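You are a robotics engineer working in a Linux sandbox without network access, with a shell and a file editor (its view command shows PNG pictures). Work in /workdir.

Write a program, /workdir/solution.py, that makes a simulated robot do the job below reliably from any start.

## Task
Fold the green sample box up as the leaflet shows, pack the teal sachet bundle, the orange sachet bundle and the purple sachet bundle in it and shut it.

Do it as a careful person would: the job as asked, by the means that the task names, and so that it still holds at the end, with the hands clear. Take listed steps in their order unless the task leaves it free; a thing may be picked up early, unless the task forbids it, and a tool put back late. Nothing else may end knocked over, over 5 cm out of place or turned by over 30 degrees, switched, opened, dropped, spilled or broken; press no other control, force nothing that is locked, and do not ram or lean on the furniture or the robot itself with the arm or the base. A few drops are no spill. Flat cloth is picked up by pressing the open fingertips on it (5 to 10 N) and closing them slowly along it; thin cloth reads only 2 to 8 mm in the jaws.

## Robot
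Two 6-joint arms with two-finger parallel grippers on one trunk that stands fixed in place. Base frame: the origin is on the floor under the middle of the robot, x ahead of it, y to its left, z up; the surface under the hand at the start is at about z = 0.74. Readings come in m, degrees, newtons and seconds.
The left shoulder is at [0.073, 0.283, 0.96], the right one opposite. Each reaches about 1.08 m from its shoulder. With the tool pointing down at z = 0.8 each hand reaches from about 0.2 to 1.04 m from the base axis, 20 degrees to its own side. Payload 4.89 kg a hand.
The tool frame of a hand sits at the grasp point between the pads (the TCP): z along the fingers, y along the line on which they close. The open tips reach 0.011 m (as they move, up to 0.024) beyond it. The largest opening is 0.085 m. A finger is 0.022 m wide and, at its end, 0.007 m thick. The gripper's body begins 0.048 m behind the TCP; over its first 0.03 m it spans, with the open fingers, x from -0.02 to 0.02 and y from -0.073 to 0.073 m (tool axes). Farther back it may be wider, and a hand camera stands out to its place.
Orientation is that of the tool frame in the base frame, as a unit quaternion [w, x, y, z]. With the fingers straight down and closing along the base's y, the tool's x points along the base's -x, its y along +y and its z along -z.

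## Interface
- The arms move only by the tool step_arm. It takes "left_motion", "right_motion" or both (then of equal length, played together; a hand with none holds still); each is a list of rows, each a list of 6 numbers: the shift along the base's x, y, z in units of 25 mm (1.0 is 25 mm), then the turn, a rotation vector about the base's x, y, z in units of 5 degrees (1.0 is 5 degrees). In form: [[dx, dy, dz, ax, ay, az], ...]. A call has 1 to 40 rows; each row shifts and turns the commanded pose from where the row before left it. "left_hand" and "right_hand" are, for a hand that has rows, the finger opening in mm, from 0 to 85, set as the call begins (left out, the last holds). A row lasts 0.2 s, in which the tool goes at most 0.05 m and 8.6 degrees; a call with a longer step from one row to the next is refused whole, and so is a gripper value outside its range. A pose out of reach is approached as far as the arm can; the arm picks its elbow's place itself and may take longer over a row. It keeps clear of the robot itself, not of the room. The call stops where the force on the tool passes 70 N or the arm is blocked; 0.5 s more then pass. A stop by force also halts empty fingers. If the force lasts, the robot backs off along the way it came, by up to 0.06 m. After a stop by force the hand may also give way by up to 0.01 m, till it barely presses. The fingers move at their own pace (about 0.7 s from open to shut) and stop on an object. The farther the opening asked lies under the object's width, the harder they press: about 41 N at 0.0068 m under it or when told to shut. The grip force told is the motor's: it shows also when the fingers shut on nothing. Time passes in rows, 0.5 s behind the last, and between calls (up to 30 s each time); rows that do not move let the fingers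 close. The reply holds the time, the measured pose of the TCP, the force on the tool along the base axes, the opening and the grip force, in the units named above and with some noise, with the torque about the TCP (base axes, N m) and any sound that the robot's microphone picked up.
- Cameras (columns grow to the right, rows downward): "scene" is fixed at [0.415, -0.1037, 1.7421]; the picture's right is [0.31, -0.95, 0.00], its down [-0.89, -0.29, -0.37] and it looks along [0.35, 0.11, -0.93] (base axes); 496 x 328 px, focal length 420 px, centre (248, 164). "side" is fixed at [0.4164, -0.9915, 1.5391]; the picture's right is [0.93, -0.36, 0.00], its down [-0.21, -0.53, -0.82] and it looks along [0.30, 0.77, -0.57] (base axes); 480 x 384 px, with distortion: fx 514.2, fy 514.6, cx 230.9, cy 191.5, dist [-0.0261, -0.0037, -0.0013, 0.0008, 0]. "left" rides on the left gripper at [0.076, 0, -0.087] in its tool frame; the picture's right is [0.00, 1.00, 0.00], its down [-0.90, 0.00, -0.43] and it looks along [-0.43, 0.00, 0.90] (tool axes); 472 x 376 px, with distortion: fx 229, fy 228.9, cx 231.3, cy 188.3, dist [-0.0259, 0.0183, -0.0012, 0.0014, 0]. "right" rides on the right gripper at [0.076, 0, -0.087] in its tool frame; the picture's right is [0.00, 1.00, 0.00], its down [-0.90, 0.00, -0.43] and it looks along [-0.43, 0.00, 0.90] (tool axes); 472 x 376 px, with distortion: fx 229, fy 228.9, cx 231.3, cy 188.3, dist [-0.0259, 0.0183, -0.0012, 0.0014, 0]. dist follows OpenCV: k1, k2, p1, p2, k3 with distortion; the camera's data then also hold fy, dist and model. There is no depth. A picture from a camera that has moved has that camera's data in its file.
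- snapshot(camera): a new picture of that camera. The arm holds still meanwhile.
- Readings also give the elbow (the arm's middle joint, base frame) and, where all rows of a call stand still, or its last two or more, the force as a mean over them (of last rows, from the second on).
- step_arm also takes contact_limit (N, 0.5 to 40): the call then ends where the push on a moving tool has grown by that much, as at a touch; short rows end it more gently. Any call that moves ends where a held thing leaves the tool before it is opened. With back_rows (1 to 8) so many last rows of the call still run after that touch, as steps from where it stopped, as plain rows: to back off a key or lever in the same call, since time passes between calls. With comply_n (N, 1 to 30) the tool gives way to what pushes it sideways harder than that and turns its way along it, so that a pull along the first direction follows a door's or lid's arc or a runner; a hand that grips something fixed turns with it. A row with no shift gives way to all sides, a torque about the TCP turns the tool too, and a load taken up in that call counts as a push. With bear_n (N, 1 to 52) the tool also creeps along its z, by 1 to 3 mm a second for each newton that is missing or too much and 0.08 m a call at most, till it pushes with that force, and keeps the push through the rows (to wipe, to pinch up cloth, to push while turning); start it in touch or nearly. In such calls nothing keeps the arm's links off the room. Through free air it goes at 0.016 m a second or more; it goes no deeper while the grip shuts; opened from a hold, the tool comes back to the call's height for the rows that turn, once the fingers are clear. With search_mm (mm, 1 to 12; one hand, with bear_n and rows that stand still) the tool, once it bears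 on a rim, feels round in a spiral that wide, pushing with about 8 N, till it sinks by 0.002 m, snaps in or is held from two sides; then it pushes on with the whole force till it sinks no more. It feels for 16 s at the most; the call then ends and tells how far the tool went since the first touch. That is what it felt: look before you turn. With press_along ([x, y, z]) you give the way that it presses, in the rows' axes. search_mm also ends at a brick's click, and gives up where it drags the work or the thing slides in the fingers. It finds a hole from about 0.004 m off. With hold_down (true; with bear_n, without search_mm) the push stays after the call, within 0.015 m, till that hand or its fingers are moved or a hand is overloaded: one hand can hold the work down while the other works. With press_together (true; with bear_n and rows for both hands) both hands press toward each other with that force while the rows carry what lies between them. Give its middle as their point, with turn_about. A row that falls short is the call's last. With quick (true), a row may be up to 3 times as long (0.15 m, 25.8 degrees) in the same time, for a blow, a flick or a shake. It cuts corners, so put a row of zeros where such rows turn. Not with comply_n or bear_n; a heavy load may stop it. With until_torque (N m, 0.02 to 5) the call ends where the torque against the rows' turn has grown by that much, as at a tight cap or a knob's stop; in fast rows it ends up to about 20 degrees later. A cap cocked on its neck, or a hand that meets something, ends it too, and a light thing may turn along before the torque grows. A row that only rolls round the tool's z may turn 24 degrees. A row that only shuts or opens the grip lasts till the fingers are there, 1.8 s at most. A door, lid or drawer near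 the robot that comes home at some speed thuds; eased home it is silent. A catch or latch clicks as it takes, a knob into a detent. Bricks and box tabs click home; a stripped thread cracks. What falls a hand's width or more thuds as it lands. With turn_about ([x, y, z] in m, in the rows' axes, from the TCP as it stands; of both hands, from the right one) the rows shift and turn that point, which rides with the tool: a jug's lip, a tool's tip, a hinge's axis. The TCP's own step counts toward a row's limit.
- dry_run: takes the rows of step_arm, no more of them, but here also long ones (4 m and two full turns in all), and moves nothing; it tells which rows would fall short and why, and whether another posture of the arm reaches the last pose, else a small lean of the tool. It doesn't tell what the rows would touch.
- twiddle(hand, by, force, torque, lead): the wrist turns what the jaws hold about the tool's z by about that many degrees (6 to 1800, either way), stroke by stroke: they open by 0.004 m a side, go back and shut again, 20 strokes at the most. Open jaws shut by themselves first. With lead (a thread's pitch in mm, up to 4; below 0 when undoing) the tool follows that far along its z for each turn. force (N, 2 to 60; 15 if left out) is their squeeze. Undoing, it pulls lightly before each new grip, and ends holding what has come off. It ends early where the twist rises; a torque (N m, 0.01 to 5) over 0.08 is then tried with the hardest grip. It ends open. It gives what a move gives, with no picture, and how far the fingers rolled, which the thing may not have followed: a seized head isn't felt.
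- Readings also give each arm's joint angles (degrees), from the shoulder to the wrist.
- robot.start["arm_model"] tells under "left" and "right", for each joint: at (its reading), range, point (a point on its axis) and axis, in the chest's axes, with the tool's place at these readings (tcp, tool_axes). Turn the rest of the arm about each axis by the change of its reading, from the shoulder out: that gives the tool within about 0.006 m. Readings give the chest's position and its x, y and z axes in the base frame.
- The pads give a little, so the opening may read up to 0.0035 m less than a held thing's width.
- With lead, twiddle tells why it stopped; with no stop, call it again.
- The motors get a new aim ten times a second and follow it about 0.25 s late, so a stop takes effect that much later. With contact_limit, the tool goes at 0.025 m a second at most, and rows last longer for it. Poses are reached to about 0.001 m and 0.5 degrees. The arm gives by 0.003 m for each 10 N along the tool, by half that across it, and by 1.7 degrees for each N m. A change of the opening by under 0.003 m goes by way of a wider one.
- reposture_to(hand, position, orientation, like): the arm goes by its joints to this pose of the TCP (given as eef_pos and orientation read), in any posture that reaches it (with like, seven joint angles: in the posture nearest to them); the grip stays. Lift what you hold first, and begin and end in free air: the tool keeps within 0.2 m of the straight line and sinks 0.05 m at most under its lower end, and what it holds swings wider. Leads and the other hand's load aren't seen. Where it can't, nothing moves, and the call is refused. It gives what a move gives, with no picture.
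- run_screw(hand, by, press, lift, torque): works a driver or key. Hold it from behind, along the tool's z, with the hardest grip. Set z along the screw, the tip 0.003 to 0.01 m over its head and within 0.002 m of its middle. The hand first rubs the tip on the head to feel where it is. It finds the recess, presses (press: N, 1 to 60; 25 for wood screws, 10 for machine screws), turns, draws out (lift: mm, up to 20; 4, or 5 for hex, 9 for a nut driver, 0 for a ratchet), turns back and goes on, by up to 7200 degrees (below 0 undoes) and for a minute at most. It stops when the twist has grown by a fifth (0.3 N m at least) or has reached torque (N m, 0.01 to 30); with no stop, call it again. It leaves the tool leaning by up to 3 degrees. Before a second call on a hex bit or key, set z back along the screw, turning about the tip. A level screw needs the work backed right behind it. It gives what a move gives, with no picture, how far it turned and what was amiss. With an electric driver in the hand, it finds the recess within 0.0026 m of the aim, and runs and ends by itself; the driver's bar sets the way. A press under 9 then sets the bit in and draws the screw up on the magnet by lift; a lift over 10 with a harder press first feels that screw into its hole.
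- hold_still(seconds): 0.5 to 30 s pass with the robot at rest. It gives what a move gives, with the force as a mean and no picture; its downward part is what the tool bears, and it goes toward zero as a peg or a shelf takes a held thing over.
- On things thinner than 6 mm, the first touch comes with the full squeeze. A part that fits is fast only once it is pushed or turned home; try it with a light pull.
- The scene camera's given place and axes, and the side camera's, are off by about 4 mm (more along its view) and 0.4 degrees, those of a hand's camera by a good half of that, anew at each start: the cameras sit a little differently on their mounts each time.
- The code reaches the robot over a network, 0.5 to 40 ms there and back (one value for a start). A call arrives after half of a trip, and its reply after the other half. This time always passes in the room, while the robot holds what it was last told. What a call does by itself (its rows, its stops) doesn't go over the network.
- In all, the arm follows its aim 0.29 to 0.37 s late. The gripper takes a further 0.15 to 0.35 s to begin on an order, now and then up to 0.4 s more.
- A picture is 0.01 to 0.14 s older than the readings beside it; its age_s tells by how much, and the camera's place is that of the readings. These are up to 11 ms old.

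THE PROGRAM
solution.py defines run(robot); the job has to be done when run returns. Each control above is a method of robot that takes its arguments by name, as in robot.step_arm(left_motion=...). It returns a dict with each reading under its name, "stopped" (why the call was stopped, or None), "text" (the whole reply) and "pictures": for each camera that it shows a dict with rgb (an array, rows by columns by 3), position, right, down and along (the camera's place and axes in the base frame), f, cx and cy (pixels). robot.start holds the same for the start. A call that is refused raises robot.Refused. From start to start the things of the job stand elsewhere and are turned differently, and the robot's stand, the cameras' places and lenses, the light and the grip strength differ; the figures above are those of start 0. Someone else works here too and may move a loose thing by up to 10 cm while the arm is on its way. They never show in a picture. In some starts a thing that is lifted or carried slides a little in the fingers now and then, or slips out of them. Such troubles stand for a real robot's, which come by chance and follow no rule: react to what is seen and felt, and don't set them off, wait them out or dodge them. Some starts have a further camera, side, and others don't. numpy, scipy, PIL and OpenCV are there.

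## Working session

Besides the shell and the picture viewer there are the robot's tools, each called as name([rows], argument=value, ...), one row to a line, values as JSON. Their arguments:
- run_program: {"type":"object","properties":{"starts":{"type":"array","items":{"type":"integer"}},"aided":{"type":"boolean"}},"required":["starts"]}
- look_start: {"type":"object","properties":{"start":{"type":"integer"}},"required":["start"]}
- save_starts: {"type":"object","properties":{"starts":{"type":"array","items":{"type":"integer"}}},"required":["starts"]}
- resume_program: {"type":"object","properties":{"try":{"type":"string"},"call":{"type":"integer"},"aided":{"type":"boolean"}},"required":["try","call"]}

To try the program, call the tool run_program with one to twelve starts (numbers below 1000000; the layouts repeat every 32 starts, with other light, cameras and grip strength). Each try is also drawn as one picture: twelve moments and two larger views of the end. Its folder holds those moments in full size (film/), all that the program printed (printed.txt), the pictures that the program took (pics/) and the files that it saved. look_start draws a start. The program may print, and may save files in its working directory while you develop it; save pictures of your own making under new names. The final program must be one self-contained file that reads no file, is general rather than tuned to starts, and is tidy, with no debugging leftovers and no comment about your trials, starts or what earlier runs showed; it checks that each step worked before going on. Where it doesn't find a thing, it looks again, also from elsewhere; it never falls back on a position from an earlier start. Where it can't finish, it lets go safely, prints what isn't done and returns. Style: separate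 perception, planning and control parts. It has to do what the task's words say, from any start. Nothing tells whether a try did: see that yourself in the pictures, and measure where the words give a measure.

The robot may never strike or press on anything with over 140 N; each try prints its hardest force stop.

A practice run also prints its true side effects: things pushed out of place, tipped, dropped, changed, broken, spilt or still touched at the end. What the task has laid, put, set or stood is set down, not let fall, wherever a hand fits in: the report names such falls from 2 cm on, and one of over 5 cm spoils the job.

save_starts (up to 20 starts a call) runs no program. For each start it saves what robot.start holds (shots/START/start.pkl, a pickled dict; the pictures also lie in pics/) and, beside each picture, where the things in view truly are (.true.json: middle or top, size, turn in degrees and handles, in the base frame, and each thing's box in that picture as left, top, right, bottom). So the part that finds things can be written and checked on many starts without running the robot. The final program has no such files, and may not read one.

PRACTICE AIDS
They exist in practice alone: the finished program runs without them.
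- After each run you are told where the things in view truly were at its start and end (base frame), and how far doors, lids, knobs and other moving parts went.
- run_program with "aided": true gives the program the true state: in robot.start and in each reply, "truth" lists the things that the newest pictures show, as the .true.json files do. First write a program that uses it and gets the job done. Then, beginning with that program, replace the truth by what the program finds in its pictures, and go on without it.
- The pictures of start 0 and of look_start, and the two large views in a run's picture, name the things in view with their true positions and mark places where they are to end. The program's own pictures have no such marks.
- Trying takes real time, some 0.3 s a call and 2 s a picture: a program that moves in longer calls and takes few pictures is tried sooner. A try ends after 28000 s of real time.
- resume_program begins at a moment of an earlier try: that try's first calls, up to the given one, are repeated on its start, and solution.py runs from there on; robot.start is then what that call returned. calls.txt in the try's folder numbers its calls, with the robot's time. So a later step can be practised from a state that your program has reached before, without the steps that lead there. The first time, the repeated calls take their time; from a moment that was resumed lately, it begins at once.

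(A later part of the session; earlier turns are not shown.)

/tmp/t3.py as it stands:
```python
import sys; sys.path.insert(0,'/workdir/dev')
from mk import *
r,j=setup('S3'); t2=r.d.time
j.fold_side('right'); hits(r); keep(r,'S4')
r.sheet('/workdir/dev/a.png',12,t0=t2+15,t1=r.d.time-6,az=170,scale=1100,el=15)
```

```bash
cd /workdir; cat src/b_perception.py
```

```text
# ======================================================================================
# Perception
# ======================================================================================

HUES = {"green": (120, 172), "teal": (172, 202), "orange": (5, 42), "purple": (232, 290)}
CELL = 4.0                                # of the maps of the table
MAP_X, MAP_Y = np.arange(420, 1300, CELL), np.arange(-680, 680, CELL)
MAP_POINTS = np.stack([*np.meshgrid(MAP_X, MAP_Y, indexing="ij"), np.full((len(MAP_X), len(MAP_Y)), TABLE_Z)], axis=-1)
RIMS = {name: panel.rim(5.0) for name, panel in PANELS.items()}


def cell_of(points):
    """Column and row of points in the maps of the table."""
    return (np.asarray(points)[..., 1::-1] - (MAP_Y[0], MAP_X[0])) / CELL


def sample(image, pixels):
    """The image's values at (column, row) pairs, which form a 2D array; zero outside it."""
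    return cv2.remap(image.astype(np.float32), pixels.astype(np.float32), None, cv2.INTER_LINEAR)


def disc(radius):
    return cv2.getStructuringElement(cv2.MORPH_ELLIPSE, (2 * radius + 1,) * 2)


def grown(mask, radius):
    return cv2.dilate(mask.astype(np.uint8), disc(radius)) > 0


def shrunk(mask, radius):
    return ~grown(~mask, radius)


def filled(polygons, shape):
    mask = np.zeros(shape[:2], np.uint8)
    for polygon in polygons:
        cv2.fillConvexPoly(mask, np.round(np.clip(polygon, -5000, 5000) * 8).astype(np.int32), 1, shift=3)
    return mask > 0


def faces(box, eye):
    """For each panel its placement and the height on the flat blank of the face that is turned to the eye."""
    return {name: (placed, CARD * (placed.inverse()(eye)[2] > CARD / 2)) for name, placed in box.placements().items()}


def face_corners(box, eye):
    return [placed(raised(PANELS[name].outline, z)) for name, (placed, z) in faces(box, eye).items()]


class Picture:
    """A camera picture without distortion, with colours that are scaled to make the table white."""

    def __init__(self, name, data, mount):
        self.name = name
        self.K = np.array([[data["f"], 0, data["cx"]], [0, data.get("fy", data["f"]), data["cy"]], [0, 0, 1]])
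        axes = Rotation.from_matrix(np.c_[data["right"], data["down"], data["along"]]).as_matrix()
        self.camera = Pose(np.array(data["position"]) * 1000, axes) @ mount
        rgb = cv2.undistort(np.asarray(data["rgb"], np.float32), self.K, np.array(data.get("dist", [0.0] * 5), float))
        self.rgb = rgb / self._table_colour(rgb)
        self.hue, self.saturation, self.value = cv2.split(cv2.cvtColor(self.rgb, cv2.COLOR_RGB2HSV))
        self.green = self.coloured("green")
        self.hidden = grown(shrunk((self.value < 0.24) & ~self.green, 3), 7) & ~self.green

    def _table_colour(self, rgb):
        seen = self.from_above(rgb)[(MAP_X > 680) & (MAP_X < 1000)].reshape(-1, 3)
        plain = seen[(seen.min(axis=1) > 70) & (seen.min(axis=1) > 0.62 * seen.max(axis=1))]
        return np.median(plain if len(plain) > 50 else rgb.reshape(-1, 3), axis=0).astype(np.float32) + 1

    def coloured(self, colour):
        low, high = HUES[colour]
        return (self.hue > low) & (self.hue < high) & (self.saturation > 0.3) & (self.saturation * self.value > 0.06)

    def bare_table(self):
        return (self.saturation < 0.13) & (self.rgb[..., 2] < 1.1 * self.rgb[..., 0]) & (self.value > 0.5)

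    def project(self, points, mount=Pose()):
        seen = (self.camera @ mount).inverse()(points) @ self.K.T
        return seen[..., :2] / np.maximum(seen[..., 2:], 1.0)

    def locate(self, pixels, z):
        """The points at a height that are seen at these pixels."""
        rays = raised(pixels, 1.0) @ np.linalg.inv(self.K).T @ self.camera.R.T
        return self.camera.p + rays * (z - self.camera.p[2]) / np.minimum(rays[:, 2:], -1e-3)

    def from_above(self, image, height=0.0):
        return sample(image, self.project(MAP_POINTS + (0, 0, height)))

    def evidence(self):
        """Positive where the box is seen, negative where something else is, zero where the view is blocked."""
        return np.where(self.hidden, 0.0, np.where(self.green, 1.0, -1.0))

    def silhouette(self, box):
        return filled([self.project(corners) for corners in face_corners(box, self.camera.p)], self.rgb.shape)

    def contour_matches(self, box, reach):
        """Pairs points on the outline of a supposed box with the nearby places where the green ends.

        Returns their panels, their places on the flat blank, the pixels found and the outline's normals.
        """
        panels, flat, pixels, normals = [], [], [], []
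        for name, (placed, z) in faces(box, self.camera.p).items():
            points, outward = RIMS[name]
            at, out, on = (self.project(placed(raised(points + shift, z))) for shift in (0, outward, outward[:, ::-1] * (1, -1)))
            normal = (on - at)[:, ::-1] * (1, -1)
            normal *= np.sign(np.sum(normal * (out - at), axis=1, keepdims=True)) / (np.linalg.norm(normal, axis=1, keepdims=True) + 1e-9)
            panels += [name] * len(points)
            flat.append(raised(points, z))
            pixels.append(at)
            normals.append(normal)
        panels, flat, pixels, normals = np.array(panels), np.vstack(flat), np.vstack(pixels), np.vstack(normals)

        def across(image, offsets):
            return sample(image, pixels[:, None] + np.asarray(offsets)[..., None] * normals[:, None])

        drawn = across(self.silhouette(box), [-2, 2, 4, reach + 2]) > 0.5
        offsets = np.arange(-reach, reach + 0.1, 0.5)
        greenness = self.rgb[..., 1] - self.rgb[..., 0]
        fall = across(greenness, offsets - 1) - across(greenness, offsets + 1)
        fall *= (across(self.green, offsets - 2) > 0.5) & (across(~self.green & ~self.hidden, offsets + 2.5) > 0.5)
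        found = offsets[np.argmax(fall * (1 - 0.4 * np.abs(offsets) / reach), axis=1)][:, None]
        fine = found + np.arange(-2, 2.1, 0.5)
        slope = np.maximum(across(greenness, fine - 0.5) - across(greenness, fine + 0.5), 0) ** 2 + 1e-9
        found = np.sum(slope * fine, axis=1) / np.sum(slope, axis=1)
        good = drawn[:, 0] & ~drawn[:, 1:].any(axis=1) & (fall.max(axis=1) > 0.06)
        return panels[good], flat[good], (pixels + found[:, None] * normals)[good], normals[good]


def search_box(pictures, box, yaws):
    """The box, with its creases as they are, at the place and at that of the yaws which the pictures bear out best."""
    views = [(picture.camera.p, picture.from_above(picture.evidence())) for picture in pictures]
    half, best = 90, (-np.inf, None)
    for yaw in yaws:
        turned = Box(lying(*box.pose.p, yaw), box.angles)
        score = 0
        for eye, evidence in views:
            shadows = [eye + (corners - eye) * (eye[2] - TABLE_Z) / (eye[2] - corners[:, 2:]) for corners in face_corners(turned, eye)]
            stamp = filled([cell_of(shadow) - cell_of(box.pose.p) + half for shadow in shadows], (2 * half + 1,) * 2)
            score = score + cv2.filter2D(evidence, -1, stamp.astype(np.float32), borderType=cv2.BORDER_CONSTANT)
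        if score.max() > best[0]:
            best = score.max(), lying(*MAP_POINTS[np.unravel_index(score.argmax(), score.shape)], yaw)
    return Box(best[1], box.angles)


def fit_box(pictures, box, creases=(), cameras=(), reaches=(12, 7, 4, 3)):
    """Adjusts the box's place, some of its creases and the mounts of some cameras till its outline fits the pictures.

    Returns the box and, by camera, the correction of its mount.
    """
    spread = np.array([100.0, 100.0, 30.0] + [3.0] * len(creases) + [1.0, 1.0, 1.0, 0.12, 0.12, 0.12] * len(cameras))

    def changed(change):
        bends, shifts = change[3:3 + len(creases)], change[3 + len(creases):].reshape(-1, 6)
        moved = Box(lying(*(box.pose.p + (*change[:2], 0)), box.pose.yaw + change[2]), box.angles)
        return (moved.with_angles({name: box.angles[name] + bend for name, bend in zip(creases, bends)}),
                {name: Pose(shift[:3], turn(shift[3:], 1)) for name, shift in zip(cameras, shifts)})

    def misses(change, matches):
        supposed, mounts = changed(change)
        placed, parts = supposed.placements(), [change / spread]
        for picture, (panels, flat, pixels, normals) in zip(pictures, matches):
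            points = np.empty_like(flat)
            for name in set(panels):
                points[panels == name] = placed[name](flat[panels == name])
            miss = np.sum((picture.project(points, mounts.get(picture.name, Pose())) - pixels) * normals, axis=1)
            parts.append(miss / (1 + (miss / tolerance) ** 2) ** 0.4)
        return np.concatenate(parts)

    change = np.zeros(len(spread))
    for reach in reaches:
        tolerance = reach / 4
        matches = [picture.contour_matches(changed(change)[0], reach) for picture in pictures]
        change = least_squares(misses, change, args=(matches,), max_nfev=8, diff_step=None, x_scale="jac").x
    return changed(change)


def agreement(pictures, box):
    """Pixels in which the pictures bear a supposed box out, less those in which they speak against it."""
    return sum(picture.evidence()[picture.silhouette(box)].sum() for picture in pictures)


class Table:
    """The table's near edge, and how far each place on it is from its other edges and from fixed things."""

    def __init__(self, pictures, box, bundles):
        rises = [np.diff(picture.from_above(picture.value), axis=0) *
                 (picture.from_above(grown(picture.green | picture.hidden, 4))[1:] == 0) *
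                 (picture.from_above(np.ones_like(picture.value))[:-1] == 1) for picture in pictures]
        rise = np.clip(rises, -0.15, 0.15)[..., np.abs(MAP_Y) < 450].sum(axis=(0, 2))
        self.edge = MAP_X[np.argmax(rise[MAP_X[1:] < 850])] + CELL / 2

        votes = sum(picture.from_above(np.where(picture.hidden, 0, np.where(picture.bare_table(), 1.0, -0.6)))
                    for picture in pictures)
        loose = filled([cell_of(corners) for corners in face_corners(box, box.pose.p)], votes.shape)
        for pose in bundles.values():
            loose |= np.linalg.norm(MAP_POINTS - pose.p, axis=-1) < 70
        free = (votes > 0) | grown(loose, 2) | (MAP_POINTS[..., 0] < self.edge + 20)
        free = grown(shrunk(grown(free, 2), 12), 10)
        _, regions = cv2.connectedComponents(free.astype(np.uint8))
        self.room = cv2.distanceTransform((regions == regions[0, 0]).astype(np.uint8), cv2.DIST_L2, 5) * CELL

    def clearance(self, points):
        column, row = np.moveaxis(np.round(cell_of(points)).astype(int), -1, 0)
        return self.room[np.clip(row, 0, len(MAP_X) - 1), np.clip(column, 0, len(MAP_Y) - 1)]


def spot_bundle(pictures, colour):
    """Roughly where the pictures show a patch of a bundle's size and colour on the table or the box, or None."""
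    patch, ring = disc(7).astype(np.float32), (disc(24) - np.pad(disc(17), 7)).astype(np.float32)
    scores = []
    for picture in pictures:
        def share(mask, kernel):
            return cv2.filter2D(picture.from_above(mask, BUNDLE[2]), -1, kernel / kernel.sum(), borderType=cv2.BORDER_CONSTANT)

        coloured = picture.coloured(colour)
        scores.append(np.maximum(share(coloured, patch) - 4 * share(coloured, ring), 0) *
                      share(picture.bare_table() | picture.green, ring) ** 2)
    best = np.unravel_index(np.sum(scores, axis=0).argmax(), scores[0].shape)
    return MAP_POINTS[best] if max(score[best] for score in scores) > 0.1 else None


def fit_bundle(picture, colour, near, floor=0.0):
    """The pose of a bundle that lies flat near a point, and how well the picture fits that, from 0 to 1."""
    span = np.arange(-100.0, 101.0)
    points = np.stack([*np.meshgrid(span, span, indexing="ij"), np.zeros((len(span),) * 2)], axis=-1)
    top = points + (*near[:2], TABLE_Z + floor + BUNDLE[2])
    chroma = sample(picture.coloured(colour) * picture.saturation * picture.value, picture.project(top))

    def best_of(yaws):
        results = []
        for yaw in yaws:
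            along, across = np.abs(np.moveaxis(points[45:-45, 45:-45] @ turn(Z_AXIS, yaw), -1, 0)[:2])
            printed = np.clip(np.min([BUNDLE[0] / 2 - 1.5 - along, BUNDLE[1] / 2 - 1.5 - across, along - 7], axis=0), 0, 1)
            score = cv2.matchTemplate(chroma, printed.astype(np.float32), cv2.TM_CCORR) / np.linalg.norm(printed)
            row, column = np.unravel_index(score.argmax(), score.shape)
            seen = np.linalg.norm(chroma[row:row + len(printed), column:column + len(printed)])
            results.append((score.max(), score.max() / (seen + 1e-6), lying(*top[row + 55, column + 55, :2], TABLE_Z + floor, yaw)))
        return max(results, key=lambda result: result[0])

    rough = best_of(range(0, 180, 6))[2].yaw
    _, quality, pose = best_of(rough + np.arange(-4, 5))
    return pose, quality


def overlap(pictures, box):
    """How alike the green in the pictures and a supposed box are, from 0 to 1."""
    common = either = 0
    for picture in pictures:
        drawn = picture.silhouette(box)
        common += np.sum(drawn & picture.green)
        either += np.sum(drawn & ~picture.hidden | grown(drawn, 15) & picture.green)
    return common / max(either, 1)


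class Eyes:
    """Takes pictures and keeps the corrections of the hand cameras' mounts."""

    def __init__(self, robot):
        self.robot = robot
        self.mounts = {}

    def shoot(self, *cameras):
        return [Picture(name, self.robot.snapshot(camera=name)["pictures"][name], self.mounts.get(name, Pose()))
                for name in cameras]

    def calibrate(self, pictures, blank):
        """Corrects the mounts, and the pictures, from several views of the flat blank."""
        _, self.mounts = fit_box(pictures, blank, cameras=tuple(SIDE), reaches=(7, 4, 3))
        for picture in pictures:
            picture.camera = picture.camera @ self.mounts[picture.name]

    @staticmethod
    def box(pictures, expected, bent, doubtful=()):
        """The box as the pictures show it, or None. Bent creases are measured; doubtful ones may be at any angle."""
        box = fit_box(pictures, expected, bent)[0]
        if overlap(pictures, box) < 0.85:
            found = search_box(pictures, expected, expected.pose.yaw + np.arange(-48, 49, 6))
            box = max(box, fit_box(pictures, found, bent)[0], key=lambda supposed: agreement(pictures, supposed))
        for name in doubtful:
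            others = [box.with_angles({name: angle}) for angle in range(0, 121, 10)]
            other = max(others, key=lambda supposed: agreement(pictures, supposed))
            if agreement(pictures, other) > agreement(pictures, box) + 60:
                box = fit_box(pictures, other, bent)[0]
        return box if overlap(pictures, box) > 0.6 else None
```

```bash
cd /workdir; cat src/c_control.py src/d_planning.py
```

```text
# ======================================================================================
# Control
# ======================================================================================

ROW_UNITS = np.array([25, 25, 25, 5, 5, 5])


def leg(first, last):
    """The shift and the rotation vector that lead from one pose to another."""
    return np.r_[last.p - first.p, Rotation.from_matrix(last.R @ first.R.T).as_rotvec(degrees=True)]


def pairwise(items):
    return zip(items, items[1:])


class Hands:
    """Leads the two tools along paths, which are lists of poses of the TCP in the base frame."""

    def __init__(self, robot):
        self.robot = robot
        self.reply = robot.start
        self.aim = {hand: self.pose(hand) for hand in SIDE}

    def pose(self, hand):
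        w, x, y, z = self.reply[f"{hand}_orientation"]
        return Pose(np.array(self.reply[f"{hand}_eef_pos"]) * 1000, Rotation.from_quat([x, y, z, w]).as_matrix())

    def opening(self, hand):
        return self.reply[f"{hand}_opening"] * 1000

    def force(self, hand):
        return np.array(self.reply.get(f"{hand}_mean force", self.reply[f"{hand}_force"]))

    def _call(self, rows, grips, **options):
        arguments = {f"{hand}_motion": np.asarray(motion, float).tolist() for hand, motion in rows.items()}
        arguments.update({f"{hand}_hand": float(width) for hand, width in grips.items()})
        self.reply = self.robot.step_arm(**arguments, **options)
        for hand in rows:
            if self.reply["stopped"] or np.linalg.norm(self.force(hand)) < 2.5:
                self.aim[hand] = self.pose(hand)
        stopped = self.reply["stopped"]
        if "out of reach" in self.reply["text"] or stopped and not re.search("as much as was asked|left the tool", stopped):
            self.aim.update({hand: self.pose(hand) for hand in rows})
            raise Mishap(stopped or "an arm fell short of its pose")
        return stopped

    def follow(self, paths, speed=40.0, swing=8.0, grips=None, carrying=False, **options):
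        """Runs paths of equal length together, by at most speed mm and swing degrees a row.

        Returns why the robot stopped on the way, or None. The robot also stops when something
        leaves the fingers, which matters only while a hand is carrying.
        """
        marks = self._spread({hand: self.aim[hand] for hand in paths}, paths, speed, swing)
        self.spare = min(getattr(self, "spare", 999), *(spare_reach(hand, mark[hand]) for mark in marks for hand in paths))
        if any(spare_reach(hand, mark[hand]) < 0 for mark in marks for hand in paths):
            raise Mishap("a pose is out of reach")
        while marks:
            batch, marks = marks[:40], marks[40:]
            rows = {hand: [leg(a, b) / ROW_UNITS for a, b in pairwise([self.aim[hand]] + [mark[hand] for mark in batch])]
                    for hand in paths}
            self.aim.update(batch[-1])
            stopped = self._call(rows, grips or {}, **options)
            if stopped and (carrying or "left the tool" not in stopped):
                return stopped
            if stopped:
                marks = batch[int(re.search(r"row (\d+)", stopped)[1]) - 1:] + marks
            if marks:
                marks = self._spread({hand: self.aim[hand] for hand in paths},
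                                     {hand: [mark[hand] for mark in marks] for hand in paths}, speed, swing)
        return None

    @staticmethod
    def _spread(last, paths, speed, swing):
        """The poses of the hands at the end of each row."""
        marks = []
        for poses in zip(*paths.values()):
            legs = {hand: leg(last[hand], pose) for hand, pose in zip(paths, poses)}
            longest = max(max(np.linalg.norm(way[:3]) / speed, np.linalg.norm(way[3:]) / swing) for way in legs.values())
            for part in np.linspace(0, 1, max(1, int(np.ceil(longest - 0.02))) + 1)[1:]:
                marks.append({hand: Pose(last[hand].p + part * way[:3], turn(way[3:], part) @ last[hand].R)
                              for hand, way in legs.items()})
            last = marks[-1]
        return marks

    def move(self, hand, *path, grip=None, **how):
        return self.follow({hand: list(path)}, grips=None if grip is None else {hand: grip}, **how)

    def grip(self, hand, width, rows=4):
        self._call({hand: np.zeros((rows, 6))}, {hand: width})

    def touch_down(self, hand, pose, beyond=8.0, limit=3.0):
        """Lowers the tool to a pose and a little beyond; tells whether it met something."""
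        return self.move(hand, pose.shifted(z=-beyond), speed=3.0, contact_limit=limit) is not None

    def hold_down(self, hand, force, grip=None, rows=8):
        """Keeps the tool pushing straight down till that hand is moved again."""
        self._call({hand: np.zeros((rows, 6))}, {} if grip is None else {hand: grip},
                   bear_n=force, hold_down=True, press_along=[0, 0, -1])
        self.aim[hand] = self.pose(hand)

    def wait(self, seconds):
        self.reply = self.robot.hold_still(seconds=seconds)
# ======================================================================================
# Planning: tool poses in the box frame
# ======================================================================================

def arm_plane(hand, pose):
    """From the shoulder to the wrist, and the heading of the arm, when its tool has this pose in the base frame."""
    s = SIDE[hand]
    wrist = pose.p - 242 * pose.R[:, 2] - (60, -420 * s, 960)
    return wrist, np.degrees(np.arctan2(wrist[1], wrist[0]) - s * np.arcsin(134 / np.hypot(*wrist[:2])))


def spare_reach(hand, pose):
    """How much further the arm could stretch."""
    wrist, heading = arm_plane(hand, pose)
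    across = np.array([-sin(heading), cos(heading), 0])
    offset = np.cross(pose.R[:, 2], across)
    return 815 - np.linalg.norm(wrist - 134 * SIDE[hand] * across - 100 * offset / np.linalg.norm(offset))


def wrist_roll(hand, pose):
    """About the angle of the arm's last joint, for a tool that points down."""
    return wrap(arm_plane(hand, pose)[1] - pose.yaw + 180)


def tip_length(opening):
    """How far the fingertips reach beyond the TCP."""
    return np.interp(opening, [0, 20, 40, 60, 85], [24, 24, 22.4, 19, 10.9])


def facing(spin=0.0, lean_x=0.0, lean_y=0.0):
    """A tool that points down and leans toward X and Y. Unspun, it closes along X with its camera toward -Y."""
    up = np.array([np.tan(np.radians(lean_x)), np.tan(np.radians(lean_y)), 1.0])
    lean = Rotation.align_vectors([up], [Z_AXIS])[0].as_matrix()
    return lean @ turn(Z_AXIS, spin) @ np.array([[0, -1, 0], [-1, 0, 0], [0, 0, -1]])


def tips(x, y, z, R, opening=0.0):
    """The tool pose that has the middle between the fingertips at a point."""
    return Pose((x, y, z), R).along(-tip_length(opening))


def pushing(point, normal, R, opening=0.0):
    """The tool pose at which a fingertip touches a surface at a point; normal looks at the finger."""
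    toward = -R.T @ normal
    corner = np.array([11 * np.tanh(4 * toward[0]), (opening / 2 + 5) * np.tanh(8 * toward[1]), tip_length(opening) - 4])
    return Pose(np.asarray(point) - R @ corner + 4 * np.linalg.norm(toward[1:]) * np.asarray(normal), R)


def panel_push(name, point, angles, R, opening=0.0):
    """The tool pose that pushes on the outside of a panel, at a point of the flat blank, with creases at these angles."""
    box = Box(Pose())
    box.angles.update(angles)
    placed = box.placements()[name]
    return pushing(placed((*point, 0)), -placed.R[:, 2], R, opening)


def flap_pinch(hand, back, lid, flap):
    """The tool pose that has the tuck flap between its pads, coming from beyond its corner."""
    s = SIDE[hand]
    box = Box(Pose())
    box.angles.update(back=back, lid=lid, flap=flap)
    ahead, across = np.array([-s * sin(30), -cos(30), 0]), np.array([s * cos(30), -sin(30), 0])
    return box.placements()["flap"] @ tips(48 * s, 226, CARD / 2, np.c_[across, np.cross(ahead, across), ahead])


def lid_frames(tilt, flap):
    """The placements of the panels when the lid leans forward by tilt from the upright."""
    box = Box(Pose())
    box.angles.update(back=90, lid=tilt, flap=flap)
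    return box.placements()


def flap_press(hand, tilt, flap, opening):
    """The upright open tool with its front fingertip on the flap, on which the tip rolls as the flap turns."""
    rolled = np.interp(tilt + flap, [50, 146], [41, 31])
    touch = lid_frames(tilt, flap)["flap"]((0, PANELS["flap"].pivot[1] + rolled, -3.5))
    return tips(*touch, facing(90 * SIDE[hand]), opening).shifted(y=opening / 2 + 3.5, z=-3.5)


def wedge_grip(hand, tilt, opening=36.0, flap=118.0):
    """The tool that has lid and flap between its fingertips, folded to a wedge."""
    half = (180 - flap) / 2
    ridge = lid_frames(tilt, flap)["lid"]((0, PANELS["flap"].pivot[1], CARD / 2))
    depth = (opening / 2 * cos(half) - CARD / 2) / sin(half)
    return tips(*ridge, facing(90 * SIDE[hand], 0, half - tilt), opening).along(depth)


def lid_press(hand, tilt, lean, opening=36.0):
    """The open tool with the inner edge of its rear fingertip on the lid."""
    R = facing(90 * SIDE[hand], 0, lean)
    touch = lid_frames(tilt, 0)["lid"]((0, PANELS["flap"].pivot[1] - 32, 0))
    return tips(*(touch + opening / 2 * np.array([0, -cos(lean), sin(lean)])), R, opening)


def front_pinch(hand, angle, x, height=24.0, lean=0.0):
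    """The tool pose that has the front wall between its pads."""
    upright = tips(x, -HALF_DEPTH, height, facing(90 * SIDE[hand], lean * SIDE[hand]))
    return about((0, -HALF_DEPTH, CARD / 2), X_AXIS, 90 - angle) @ upright


def straddle(s, x, z, lean, opening):
    """The open tool over a side wall, with the inner edge of its outer fingertip at (x, z)."""
    return tips(s * (x - opening / 2 * cos(lean)), 0, z + opening / 2 * sin(lean), facing(0, s * lean), opening)


def viewpoint(target, R, distance):
    """The tool pose that has a target in the part of its camera's picture that the fingers leave free."""
    return Pose(np.asarray(target) - R @ (distance * np.array([-sin(7), 0, cos(7)]) + CAMERA_PLACE), R)


def lookout(hand):
    """Where a hand waits between steps: beside the box and above it, with its camera on it."""
    s = SIDE[hand]
    return viewpoint((40 * s, 10, 0), facing(60 * s, 28 * s, -14), 450)


# ======================================================================================
# Planning: sliding the blank and moving the bundles, in the base frame
# ======================================================================================

def station(table, behind_edge):
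    """The place of the box with its front wall along the table's edge."""
    return lying(table.edge + behind_edge, 0, TABLE_Z, -90)


@dataclass
class Pocket:
    """An inner corner of the blank's outline into which the shut fingers fit."""
    point: tuple
    outward: tuple
    spin: float

    def tool(self, gap=0.0, z=0.0):
        return tips(*(np.array(self.point) + gap * np.array(self.outward)), z, facing(self.spin))


def cages(sense):
    """Pairs of pockets in which two fingers have the blank caught and can turn it this way (+1 or -1)."""
    def by_ear(s, t):
        return Pocket((159.5 * s, 63.5 * t), (s, t), 0)

    def by_wing(s):
        return Pocket((127.5 * s, 111), (1.3 * s, 0.45), 90)

    s = -sense
    return [(by_ear(s, 1), by_ear(-s, -1)), (by_wing(s), by_ear(-s, -1)), (by_wing(s), by_wing(-s)),
            (Pocket((-104.5 * s, 211), (-s, 1), 0), by_ear(s, -1))]


BLANK_MIDDLE = np.array([0.0, 45.0, 0.0])
BLANK_RIM = raised(np.vstack([panel.rim(12.0)[0] for panel in PANELS.values()]), 0)
HAND_ROOM = raised([(x, y) for x, y in ((-285, -10), (-285, 35), (-250, 35), (250, 35), (285, -10), (285, 35),
                                        (150, 224), (200, 224), (250, 224))], 0)


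def blank_route(start, goal, turning_point, swing):
    """Places of the blank: to a turning point, round by swing and on to the goal; straight if there is no such point."""
    first, last = np.r_[start(BLANK_MIDDLE)[:2], start.yaw], np.r_[goal(BLANK_MIDDLE)[:2], start.yaw + swing]
    corners = [first, last] if turning_point is None else [first, np.r_[turning_point, first[2]], np.r_[turning_point, last[2]], last]
    route = [start]
    for a, b in pairwise(corners):
        for part in steps(0, 1, 12 / max(np.linalg.norm((b - a) * (1, 1, 4)), 1))[1:]:
            x, y, yaw = a + part * (b - a)
            route.append(lying(x, y, TABLE_Z, yaw) @ Pose(-BLANK_MIDDLE))
    return route


def longest_stroke(route, sense, table):
    """The pockets by hand that bring the blank furthest along a route, and the number of places that they cover."""
    def works(place, pockets):
        tools = {hand: place @ pocket.tool() for hand, pocket in pockets.items()}
        return tools["left"].p[1] - tools["right"].p[1] > 170 and all(
            tool.p[0] > table.edge + 1 and spare_reach(hand, tool.shifted(z=40)) > 12 and abs(wrist_roll(hand, tool)) < 160
            for hand, tool in tools.items())

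    strokes = []
    for cage in cages(sense):
        pockets = dict(zip(SIDE, sorted(cage, key=lambda pocket: -route[0](pocket.tool().p)[1])))
        ahead = route[min(len(route) - 1, 12)]
        for hand, pocket in pockets.items():
            pocket.spin = min(pocket.spin, pocket.spin - 180, key=lambda spin: abs(wrist_roll(hand, ahead @ Pose(R=facing(spin)))))
        strokes.append((next((k for k, place in enumerate(route) if not works(place, pockets)), len(route)), pockets))
    return max(strokes, key=lambda stroke: stroke[0])


def swept(route):
    """A tree of the points that the blank passes on a route and that the hands need at its end."""
    return cKDTree(np.vstack([place(BLANK_RIM) for place in route] + [route[-1](HAND_ROOM)]))


def plan_slide(start, goal, table, bundles):
    """A route for the blank, the pockets for its first stroke and the number of places in that stroke."""
    swing = wrap(goal.yaw - start.yaw)
    swings = [swing, swing - 360 * np.sign(swing)] if abs(swing) > 130 else [swing]
    points = [None, start(BLANK_MIDDLE)[:2]] + [(table.edge + x, y) for x in (95, 120, 145, 170) for y in (-130, -60, 0, 60, 130)]
    room = min(14, table.clearance(start(BLANK_RIM)).min() - 1)
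    support = min(table.edge + 60, start(BLANK_MIDDLE)[0] - 1)
    plans = []
    for swing, point in product(swings, points):
        route = blank_route(start, goal, point, swing)
        if any(table.clearance(place(BLANK_RIM)).min() < room or place(BLANK_MIDDLE)[0] < support for place in route):
            continue
        strokes, rest = [], route
        while len(rest) > 1 and len(strokes) < 4:
            strokes.append(longest_stroke(rest, 1 if swing > 0 else -1, table))
            rest = rest[max(strokes[-1][0] - 1, 0):]
        if len(rest) == 1:
            blocking = sum(swept(route).query(pose.p)[0] < BUNDLE_ROOM for pose in bundles.values())
            plans.append((40 * len(strokes) + 30 * blocking + len(route), route, *strokes[0][::-1]))
    if not plans:
        raise Unfinished("the blank cannot be slid to the table's edge")
    return min(plans, key=lambda plan: plan[0])[1:]


BUNDLE_ROOM = 60.0                        # from a bundle's middle to whatever moves past it


@dataclass
class Grasp:
    hand: str
    tool: Pose                            # in the bundle's frame
    width: float
    opening: float


def plan_grasp(bundle, others, crosswise_only=False):
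    """The best way to take a bundle with the fingertips at half its height, or None."""
    grasps = []
    for hand, spin, lean, play in product(SIDE, (0, 90, 180, 270), (8, 20, 32), (20, 11)):
        width = BUNDLE[1 if spin % 180 else 0]
        if crosswise_only and width > BUNDLE[1]:
            continue
        opening = min(width + play, 85)
        tool = Pose(R=turn(Z_AXIS, spin)) @ tips(0, 0, 9 + 11 * sin(lean), facing(0, 0, -lean), width)
        fingers = (bundle @ tool)([(x, y * (opening / 2 + thick), 20) for x in (-11, 0, 11) for y in (-1, 1) for thick in (0, 9)])
        gap = min((np.max(np.abs(other.inverse()(fingers)[:, :2]) - BUNDLE[:2] / 2, axis=1).min() for other in others), default=99)
        spare, roll = spare_reach(hand, (bundle @ tool).shifted(z=70)), abs(wrist_roll(hand, bundle @ tool))
        if gap > 1 and spare > 12 and roll < 150:
            merit = 3 * min(gap, 8) + 0.4 * min(spare, 50) + play - lean / 2 - roll / 8 - 3 * width - SIDE[hand] * bundle.p[1] / 20
            grasps.append((merit, Grasp(hand, tool, width, opening)))
    return max(grasps, key=lambda grasp: grasp[0])[1] if grasps else None


def plan_parking(bundle, grasp, others, table, keep_off):
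    """The nearest place, clear of a tree of points, from which a bundle can later be taken for packing."""
    spots = MAP_POINTS[::5, ::5].reshape(-1, 3)
    spots = spots[(spots[:, 0] > table.edge + 55) & (table.clearance(spots) > 55) & (keep_off.query(spots)[0] > BUNDLE_ROOM + 14)]
    for spot in sorted(spots, key=lambda spot: np.linalg.norm(spot - bundle.p)):
        place = Pose(spot, bundle.R)
        if (all(np.linalg.norm(spot - other.p) > 115 for other in others)
                and spare_reach(grasp.hand, (place @ grasp.tool).shifted(z=70)) > 20
                and abs(wrist_roll(grasp.hand, place @ grasp.tool)) < 160
                and plan_grasp(place.shifted(x=15), others, crosswise_only=True)):
            return place
    raise Unfinished("there is no free place for a bundle")
```

```bash
cd /workdir; cat src/e_job.py; cat dev/build.py dev/real.py; cat dev/t3.py; cat dev/pt.py
```

```text
# ======================================================================================
# The job
# ======================================================================================

CREASING = 4.0                            # seconds for which a crease is kept bent, so that it takes a set


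class Job:
    def __init__(self, robot):
        self.hands = Hands(robot)
        self.eyes = Eyes(robot)
        self.box = None

    def go(self, hand, *path, **how):
        """Moves a hand along poses given in the box frame."""
        return self.hands.move(hand, *(self.box.pose @ pose for pose in path), **how)

    def go_both(self, left, right, **how):
        return self.hands.follow({"left": [self.box.pose @ pose for pose in left],
                                  "right": [self.box.pose @ pose for pose in right]}, **how)

    def here(self, hand):
        return self.box.pose.inverse() @ self.hands.aim[hand]

    def look(self):
        self.box = self.eyes.box()

    def hold(self, hand, x, y, R, opening=85, force=35, over=80):
        """Pins the card to the table with two fingertips."""
        pose = tips(x, y, CARD, R, opening)
        self.go(hand, pose.shifted(z=over), grip=opening)
        self.go(hand, pose.shifted(z=10), speed=20)
        self.hands.touch_down(hand, self.box.pose @ pose)
        self.hands.hold_down(hand, force)

    def slide(self, pockets, path):
        start = self.box.pose
        def caged(pose, gap, z):
            return {hand: [place @ in_pocket(pocket, gap, z) for place in pose] for hand, pocket in pockets.items()}
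        self.hands.follow(caged([start], 8, 60), grips={"left": 0, "right": 0})
        self.hands.follow(caged([start], 8, 7), speed=20)
        for hand in SIDE:
            self.hands.touch_down(hand, caged([start], 8, 0)[hand][0], limit=2)
            print(hand, self.hands.pose(hand).p, self.hands.force(hand))
        self.hands.follow(caged([start], 1, -0.5), speed=4)
        self.mark("caged")
        self.hands.follow(caged(path, 1, -0.5), speed=12, swing=4)
        self.mark("slid")
        self.hands.follow(caged(path[-1:], 8, 1), speed=8)
        self.hands.follow(caged(path[-1:], 8, 100))

    def fold_front(self):
        arc = [panel_push("front", (50, -97), {"front": angle}, facing(0, 8, np.interp(angle, [20, 100], [-48, -28])))
               for angle in steps(-15, 142, 5)]
        self.go("right", arc[0].shifted(y=-35, z=80), grip=0)
        self.hold("left", -35, 8, facing())
        self.go("right", arc[0].shifted(y=-35), arc[0], speed=15)
        self.go("right", *arc)
        self.hands.wait(CREASING)
        self.mark("front bent")
        self.go("right", *arc[:15:-1])
        self.go("right", arc[16].shifted(y=-25, z=70), resting("right"))
        self.go("left", self.here("left").shifted(z=90))

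    def pinch_front(self, hand, x, **how):
        angle = self.box.angles["front"]
        pose = front_pinch(hand, angle, x, **how)
        self.go(hand, pose.along(-65), grip=35)
        self.go(hand, pose, speed=20)
        self.hands.grip(hand, 0)

    def fold_back(self):
        R = facing(0, 52)
        def behind(angle):
            return about((0, HALF_DEPTH, CARD / 2), X_AXIS, angle)((70, 224, -27))
        def sweep(first, last):
            return [tips(*behind(angle), R) for angle in steps(first, last, 5)]
        self.go("right", tips(150, 224, 120, R), grip=0)
        self.pinch_front("left", -20)
        self.go("left", front_pinch("left", 70, -20).shifted(z=25), front_pinch("left", 50, -20).shifted(z=80), speed=10, swing=4)
        self.mark("lifted")
        self.go("right", tips(150, 224, 18, R), tips(70, 224, 18, R), speed=20)
        self.go("left", front_pinch("left", 62, -20).shifted(z=1), speed=10, swing=4)
        self.mark("set down")
        self.hands.grip("left", 35, 2)
        self.go("left", self.here("left").along(-60))
        self.hold("left", -20, -5, facing(), over=100)
        self.mark("held")
        self.go("right", *sweep(13, 88), *sweep(88, 40))
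        self.go("left", self.here("left").shifted(z=90))
        self.mark("first sweep")
        self.look()
        self.hold("left", -185, 0, facing(-90, -20), opening=60, over=95)
        self.go("right", *sweep(40, 146))
        self.hands.wait(CREASING)
        self.mark("back bent")
        self.go("right", *sweep(146, 70))
        self.go("right", self.here("right").shifted(x=130), resting("right"))

    def fold_ears(self, hand):
        s = SIDE[hand]
        for wall, t in (("front", -1), ("back", 1)):
            R = facing(90 * s, 35 * s, -12)
            name = f"{hand} {wall} ear"
            arc = [panel_push(name, (141 * s, 76 * t), {wall: np.interp(angle, [0, 60, 135], [self.box.angles[wall], 88, 74]), name: angle}, R)
                   for angle in steps(-15, 140, 8)]
            self.go(hand, arc[0].shifted(x=55 * s, z=60), arc[0].shifted(x=40 * s), arc[0], grip=0, speed=25)
            self.go(hand, *arc)
            self.hands.wait(CREASING)
            self.mark(name)
            self.go(hand, *arc[:9:-1], arc[9].shifted(x=45 * s, z=50))

    def let_go(self, hand):
        self.hands.grip(hand, 30, 2)
        self.go(hand, self.here(hand).along(-70))

    def raise_side(self, hand):
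        s, holder = SIDE[hand], OTHER[hand]
        outer, top, inner = (f"{hand} {part}" for part in ("outer", "top", "inner"))
        R = facing(-90 * s, 50 * s)
        self.go(hand, tips(262 * s, -10, 60, R), tips(262 * s, -10, 12, R), grip=0)
        x = -35 * s
        self.pinch_front(holder, x)
        self.go(holder, front_pinch(holder, min(self.box.angles["front"], 86) - 10, x).shifted(z=64), speed=10, swing=4)
        self.go(hand, tips(205 * s, -10, 12, R), speed=20)
        self.mark("under")
        self.go(holder, front_pinch(holder, 88, x).shifted(z=-2), speed=10, swing=4)
        rise = [panel_push(inner, (202 * s, -10), {outer: angle}, R) for angle in steps(14, 80, 6)]
        over = [panel_push(inner, (178 * s, -5), {outer: 91, top: angle, inner: angle / 5},
                           facing(-90 * s, s * np.interp(angle, [30, 90], [50, 35]), -8)) for angle in steps(0, 96, 8)]
        self.go(hand, *rise)
        self.go(hand, *over, speed=6)
        self.hands.wait(CREASING - 1)
        self.mark("top bent")
        self.go(hand, *over[::-2], tips(155 * s, -10, 55, R), tips(205 * s, -10, 70, R), speed=15)

    def press_ears(self, hand):
        R = facing(90 * SIDE[hand], 0, -10)
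        x = 110 * SIDE[hand]
        self.go(hand, tips(x, 0, 110, R, 48), tips(x, 2, 66, R, 48), grip=48)
        self.hands.touch_down(hand, self.box.pose @ tips(x, 2, 52, R, 48))
        for opening in (48, 30, 12):
            self.hands.hold_down(hand, 12, opening, 5)

    def ease(self, hand, lift):
        seated = self.hands.pose(hand).p[2]
        for _ in range(10):
            self.go(hand, self.here(hand).shifted(z=1.5))
            if self.hands.pose(hand).p[2] > seated + lift:
                return

    def fold_side(self, hand, first):
        s, holder = SIDE[hand], OTHER[hand]
        self.raise_side(hand)
        if first:
            self.let_go(holder)
            self.look()
            self.press_ears(holder)
        self.mark("held")
        self.go(hand, straddle(s, 190, 45, 48, 46), grip=46)
        self.go(hand, straddle(s, 147, 54, 48, 46), straddle(s, 128, 53, 48, 46), straddle(s, 110, 45, 48, 46), speed=7)
        if first:
            self.ease(holder, 2.5)
        self.mark("over")
        self.go(hand, *[straddle(s, 110, np.interp(lean, [14, 48], [36, 45]), lean, 46) for lean in steps(48, 14, 4)])
        self.mark("straddle")
        self.go(hand, straddle(s, 110, 30, 7, 35), grip=35)
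        for _ in range(3):
            self.go(hand, straddle(s, 110.5, 25, 0, 26), straddle(s, 110.5, 16, 0, 26), grip=26, speed=6)
            self.mark("down")
            self.go(hand, straddle(s, 110, 16, 0, 9.6), grip=0, speed=2.5)
            self.mark("squeezed")
            if self.hands.opening(hand) < 11.5:
                break
        self.hands.grip(hand, 26, 2)
        self.go(hand, tips(105 * s, 0, 75, facing(), 26))
        self.go(hand, tips(104 * s, 0, 68, facing()), grip=0)
        self.hands.touch_down(hand, self.box.pose @ tips(104 * s, 0, 60, facing()))
        self.hands.hold_down(hand, 20)
        self.mark("seated")
        self.go(hand, tips(104 * s, 0, 110, facing()), resting(hand))
        if not first:
            self.hands.grip(holder, 30, 2)
        self.go(holder, self.here(holder).along(-90), resting(holder))
        self.mark("side done")

    def fold_wing(self, hand):
        s, name = SIDE[hand], f"{hand} wing"
        R = facing(90 * s, 35 * s, -8)
        arc = [panel_push(name, (136 * s, 164), {"back": np.interp(angle, [0, 60, 135], [88, 88, 83]),
                                                 "lid": np.interp(angle, [0, 30, 90, 135], [0, 7, 0, -6]), name: angle}, R)
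               for angle in steps(-25, 141, 8)]
        self.go(hand, arc[0].shifted(x=70 * s, y=-30, z=40), arc[0].shifted(x=50 * s), arc[0], grip=0, speed=25)
        self.go(hand, *arc)
        self.hands.wait(CREASING)
        self.mark(name)
        self.go(hand, *arc[:10:-1], arc[10].shifted(x=45 * s, z=30))

    def fold_flap(self, hand):
        start = flap_pinch(hand, self.box.angles["back"], self.box.angles["lid"], self.box.angles["flap"])
        self.go(hand, start.along(-60).shifted(z=30), start.along(-60), grip=45)
        self.go(hand, start, speed=15)
        self.hands.grip(hand, 0)
        self.mark("flap pinched")
        arc = [flap_pinch(hand, 84, np.interp(angle, [0, 60], [0, -8]), angle) for angle in steps(0, 108, 6)]
        self.go(hand, *arc)
        self.hands.wait(CREASING - 1)
        self.mark("flap bent")
        self.go(hand, *arc[:9:-1])
        self.hands.grip(hand, 20, 2)
        self.go(hand, self.here(hand).along(-70))

    def shut_lid(self, hand):
        tilt, flap = self.box.angles["lid"] + self.box.angles["back"] - 90, self.box.angles["flap"]
        path = [flap_press(hand, tilt + (28 - tilt) * t ** 2, flap + (118 - flap) * t, 50) for t in np.linspace(0, 1, 16)]
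        self.go(hand, path[0].shifted(z=45), grip=50)
        self.go(hand, path[0].shifted(z=10), *path, speed=7)
        self.mark("leaning")
        self.go(hand, *[wedge_grip(hand, 28)] * 3, grip=36, speed=4)
        self.mark("wedged")
        self.go(hand, *[wedge_grip(hand, angle) for angle in steps(28, 68, 3)])
        self.mark("flap in")
        self.go(hand, *[lid_press(hand, 68 + 9 * t, -37 + 47 * t) for t in np.linspace(0, 1, 9)])
        self.mark("released")
        self.go(hand, *[lid_press(hand, angle, 10) for angle in steps(77, 91, 2)], speed=3)
        self.hands.wait(CREASING - 1)
        self.mark("down")
        self.go(hand, self.here(hand).shifted(z=35), speed=6)
        self.mark("lifted")
import glob,sys
def source(extra=''):
    return '\n\n'.join(open(f).read() for f in sorted(glob.glob('/workdir/src/*.py')))+extra
def module():
    ns={'__name__':'sol'}; import types; m=types.ModuleType('sol'); sys.modules['sol']=m
    for f in sorted(glob.glob('/workdir/src/*.py')): exec(compile(open(f).read(),f,'exec'),m.__dict__)
    return m
if __name__=='__main__': open('/workdir/solution.py','w').write(source())
"""harness: job on the real simulator with true state"""
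import sys,pickle,time; sys.path.insert(0,'/workdir/dev')
import numpy as np, build
np.set_printoptions(precision=1,suppress=True,linewidth=200)
S=build.module()
def ab(n): return ''.join(w[0] for w in n.split()) if ' ' in n else n
def key(n):
    n=n[17:].replace('lid wing','wing').replace('wall top','top').replace(' wall','').replace('tuck flap','flap')
    return n
class Spy:
    def __init__(s,robot):
        s._r=robot; s.start=robot.start; s.Refused=robot.Refused; s.ang=dict.fromkeys(S.CREASES,0.); s.fresh=set(); s.things={}; s.n=0; s.note(robot.start)
    def note(s,r):
        s.last=r
        if 'truth' in r:
            s.fresh=set()
            for t in r['truth']:
                s.things[t['name']]=t
                if 'now' in t: s.ang[key(t['name'])]=t['now']; s.fresh.add(key(t['name']))
        tx=r.get('text','')
        for l in tx.split('\n'):
            if any(w in l.lower() for w in('click','thud','sound','short','heard')): print('   TEXT',l[:200])
        if r.get('stopped') and "as much as was asked" not in r["stopped"]: print('   STOP',r['stopped'][:160])
        return r
    def __getattr__(s,k):
        f=getattr(s._r,k)
        def g(*a,**kw): s.n+=1; return s.note(f(*a,**kw))
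        return g
    def pose(s):
        b=s.things['green sample box']; A=[(0,0)]; B=[b['centre'][:2]]
        for t in s.last['truth']:
            if 'now' in t:
                k=key(t['name'])
                if k in('front','back','left outer','right outer'): A.append(S.PANELS[k].pivot); B.append(t['pivot'][:2])
        A=np.array(A,float); B=np.array(B)*1000; yaw=b['yaw']
        if len(A)>2:
            a=A-A.mean(0); c=B-B.mean(0); y=np.degrees(np.arctan2((a[:,0]*c[:,1]-a[:,1]*c[:,0]).sum(),(a*c).sum())); yaw+=np.clip(S.wrap(y-yaw),-.5,.5)
        p=(B-A@S.turn(S.Z_AXIS,yaw)[:2,:2].T).mean(0)
        return S.lying(*p,740,yaw)
class TEyes:
    def __init__(s,robot): s.r=robot
    def box(s,*a,**k):
        s.r.snapshot(camera='scene')
        return S.Box(s.r.pose(),dict(s.r.ang))
def mark(j,tag):
    r=j.hands.robot
    if tag in getattr(j,'shoot',()):
        for c in getattr(j,'cams',('side',)): r.snapshot(camera=c); fr=r.fresh|(fr if c!=getattr(j,'cams',('side',))[0] else set())
        r.fresh=fr
    B=j.box.pose; b=r.things['green sample box']
    d=B.inverse()(np.array(b['centre'])*1000)-[0,0,1.5]
    print(f'#{r.n} {j.hands.reply["time"]:.0f}s {tag} d{d} yaw{S.wrap(b["yaw"]-B.yaw):.0f} t{b["tilt"]}',' '.join(f'{ab(k)}={v:.0f}'+('' if k in r.fresh else '?') for k,v in r.ang.items() if abs(v)>2.5),'FL',B.R.T@j.hands.force('left'),'FR',B.R.T@j.hands.force('right'),f"sp{getattr(j.hands,'spare',999):.0f}"); j.hands.spare=999
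def walls(j):
    r=j.hands.robot; B=r.pose(); out=[]
    for n,t in r.things.items():
        if 'ear' in n and key(n) in r.fresh:
            y=abs(B.inverse()(np.array(t['centre'])*1000)[1]); u=22*S.sin(t['now']); th=np.arange(50,120,.1)
            out.append(f"{ab(key(n))}:{th[np.argmin(abs(51.5-u*S.sin(th)+25.8*S.cos(th)-y))]:.0f}")
    return ' '.join(out)
S.Job.mark=mark
def setup(robot,truth=True):
    if truth: S.Eyes=TEyes
    r=Spy(robot); j=S.Job(r); return r,j
from pt import *
import pickle
st=pickle.load(open('/workdir/shots/0/start.pkl','rb')); 
class R: start=st
H=Hands(R); print([(wrist_roll(h,H.pose(h)),st[h+'_joint angles'][-1]) for h in SIDE], st['arm_model']['left'].keys() if isinstance(st['arm_model']['left'],dict) else '', [ (j['axis'],j['range']) for j in st['arm_model']['left']['joints']][-1] )
for s in (range(32) if len(sys.argv)<2 else map(int,sys.argv[1:])):
    P=[pic(f'/workdir/shots/{s}/pics/000_{c}.png') for c in('scene','left','right')]; tp,T=truth(s); t0=time.time()
    B={c:lying(*np.array(T[c+' sachet bundle']['centre'][:2])*1000,740,T[c+' sachet bundle']['yaw']) for c in('teal','orange','purple')}
    out=''
    for c in B:
        p=spot_bundle(P,c)
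        if p is None or np.linalg.norm(p-B[c].p)>35: out+=f' MISS {c}'
    tb=Table(P,Box(tp),B); goal=station(tb,67); pose=tp
    try:
      for it in range(9):
        if np.linalg.norm(leg(pose,goal))<1: break
        route,pk,n=plan_slide(pose,goal,tb,B); tree=swept(route); bl=[c for c in B if tree.query(B[c].p)[0]<BUNDLE_ROOM]
        if bl:
            for c in bl:
                o=[B[k] for k in B if k!=c]; g=plan_grasp(B[c],o)
                if g: q=plan_parking(B[c],g,o,tb,tree); out+=f' {c[0]}{g.hand[0]}{g.width:.0f}/{g.opening:.0f}>{np.linalg.norm(q.p-B[c].p):.0f}({q.p[0]:.0f},{q.p[1]:.0f})'; B[c]=q; break
            else: out+=' NOGRASP'; break
            continue
        out+=f" [{pk['left'].point[0]:.0f},{pk['left'].point[1]:.0f} {pk['right'].point[0]:.0f},{pk['right'].point[1]:.0f} {n}/{len(route)}]"; pose=route[n-1]
      for c in B:
        g=plan_grasp(B[c],[B[k] for k in B if k!=c],True)
        if not g: out+=' NOPACK'+c
    except Unfinished as e: out+=' '+str(e)
    print(s,f'{tp.yaw:.0f}',out,f'{time.time()-t0:.0f}s')
import sys,glob,json,time; sys.path.insert(0,'/workdir/dev')
from real import *; import vis,cv2
globals().update({k:v for k,v in vars(S).items() if not k.startswith('__')})
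def pic(f,mounts={}):
    n=f.split('_')[-1][:-4]; return Picture(n,vis.load(f),mounts.get(n,Pose()))
def truth(s):
    T={}
    for f in glob.glob(f'/workdir/shots/{s%32}/pics/*.true.json'):
        d=json.load(open(f))
        for t in (d if isinstance(d,list) else d['things']): T[t['name']]=t
    class R: pass
    r=R(); r.things=T; r.last={'truth':list(T.values())}
    return Spy.pose(r),T
def draw(p,box,sc=2,reach=None):
    im=cv2.resize(np.clip(p.rgb*185,0,255).astype(np.uint8)[...,::-1],None,fx=sc,fy=sc,interpolation=cv2.INTER_CUBIC)
    for c in face_corners(box,p.camera.p): cv2.polylines(im,[np.round(np.clip((p.project(c)+.5)*sc-.5,-5000,5000)*8).astype(np.int32)],True,(0,0,255),1,cv2.LINE_AA,3)
    if reach:
        for u in p.contour_matches(box,reach)[2]: cv2.circle(im,tuple(np.round((u+.5)*sc-.5).astype(int)),1,(0,255,255),-1)
    return im
```

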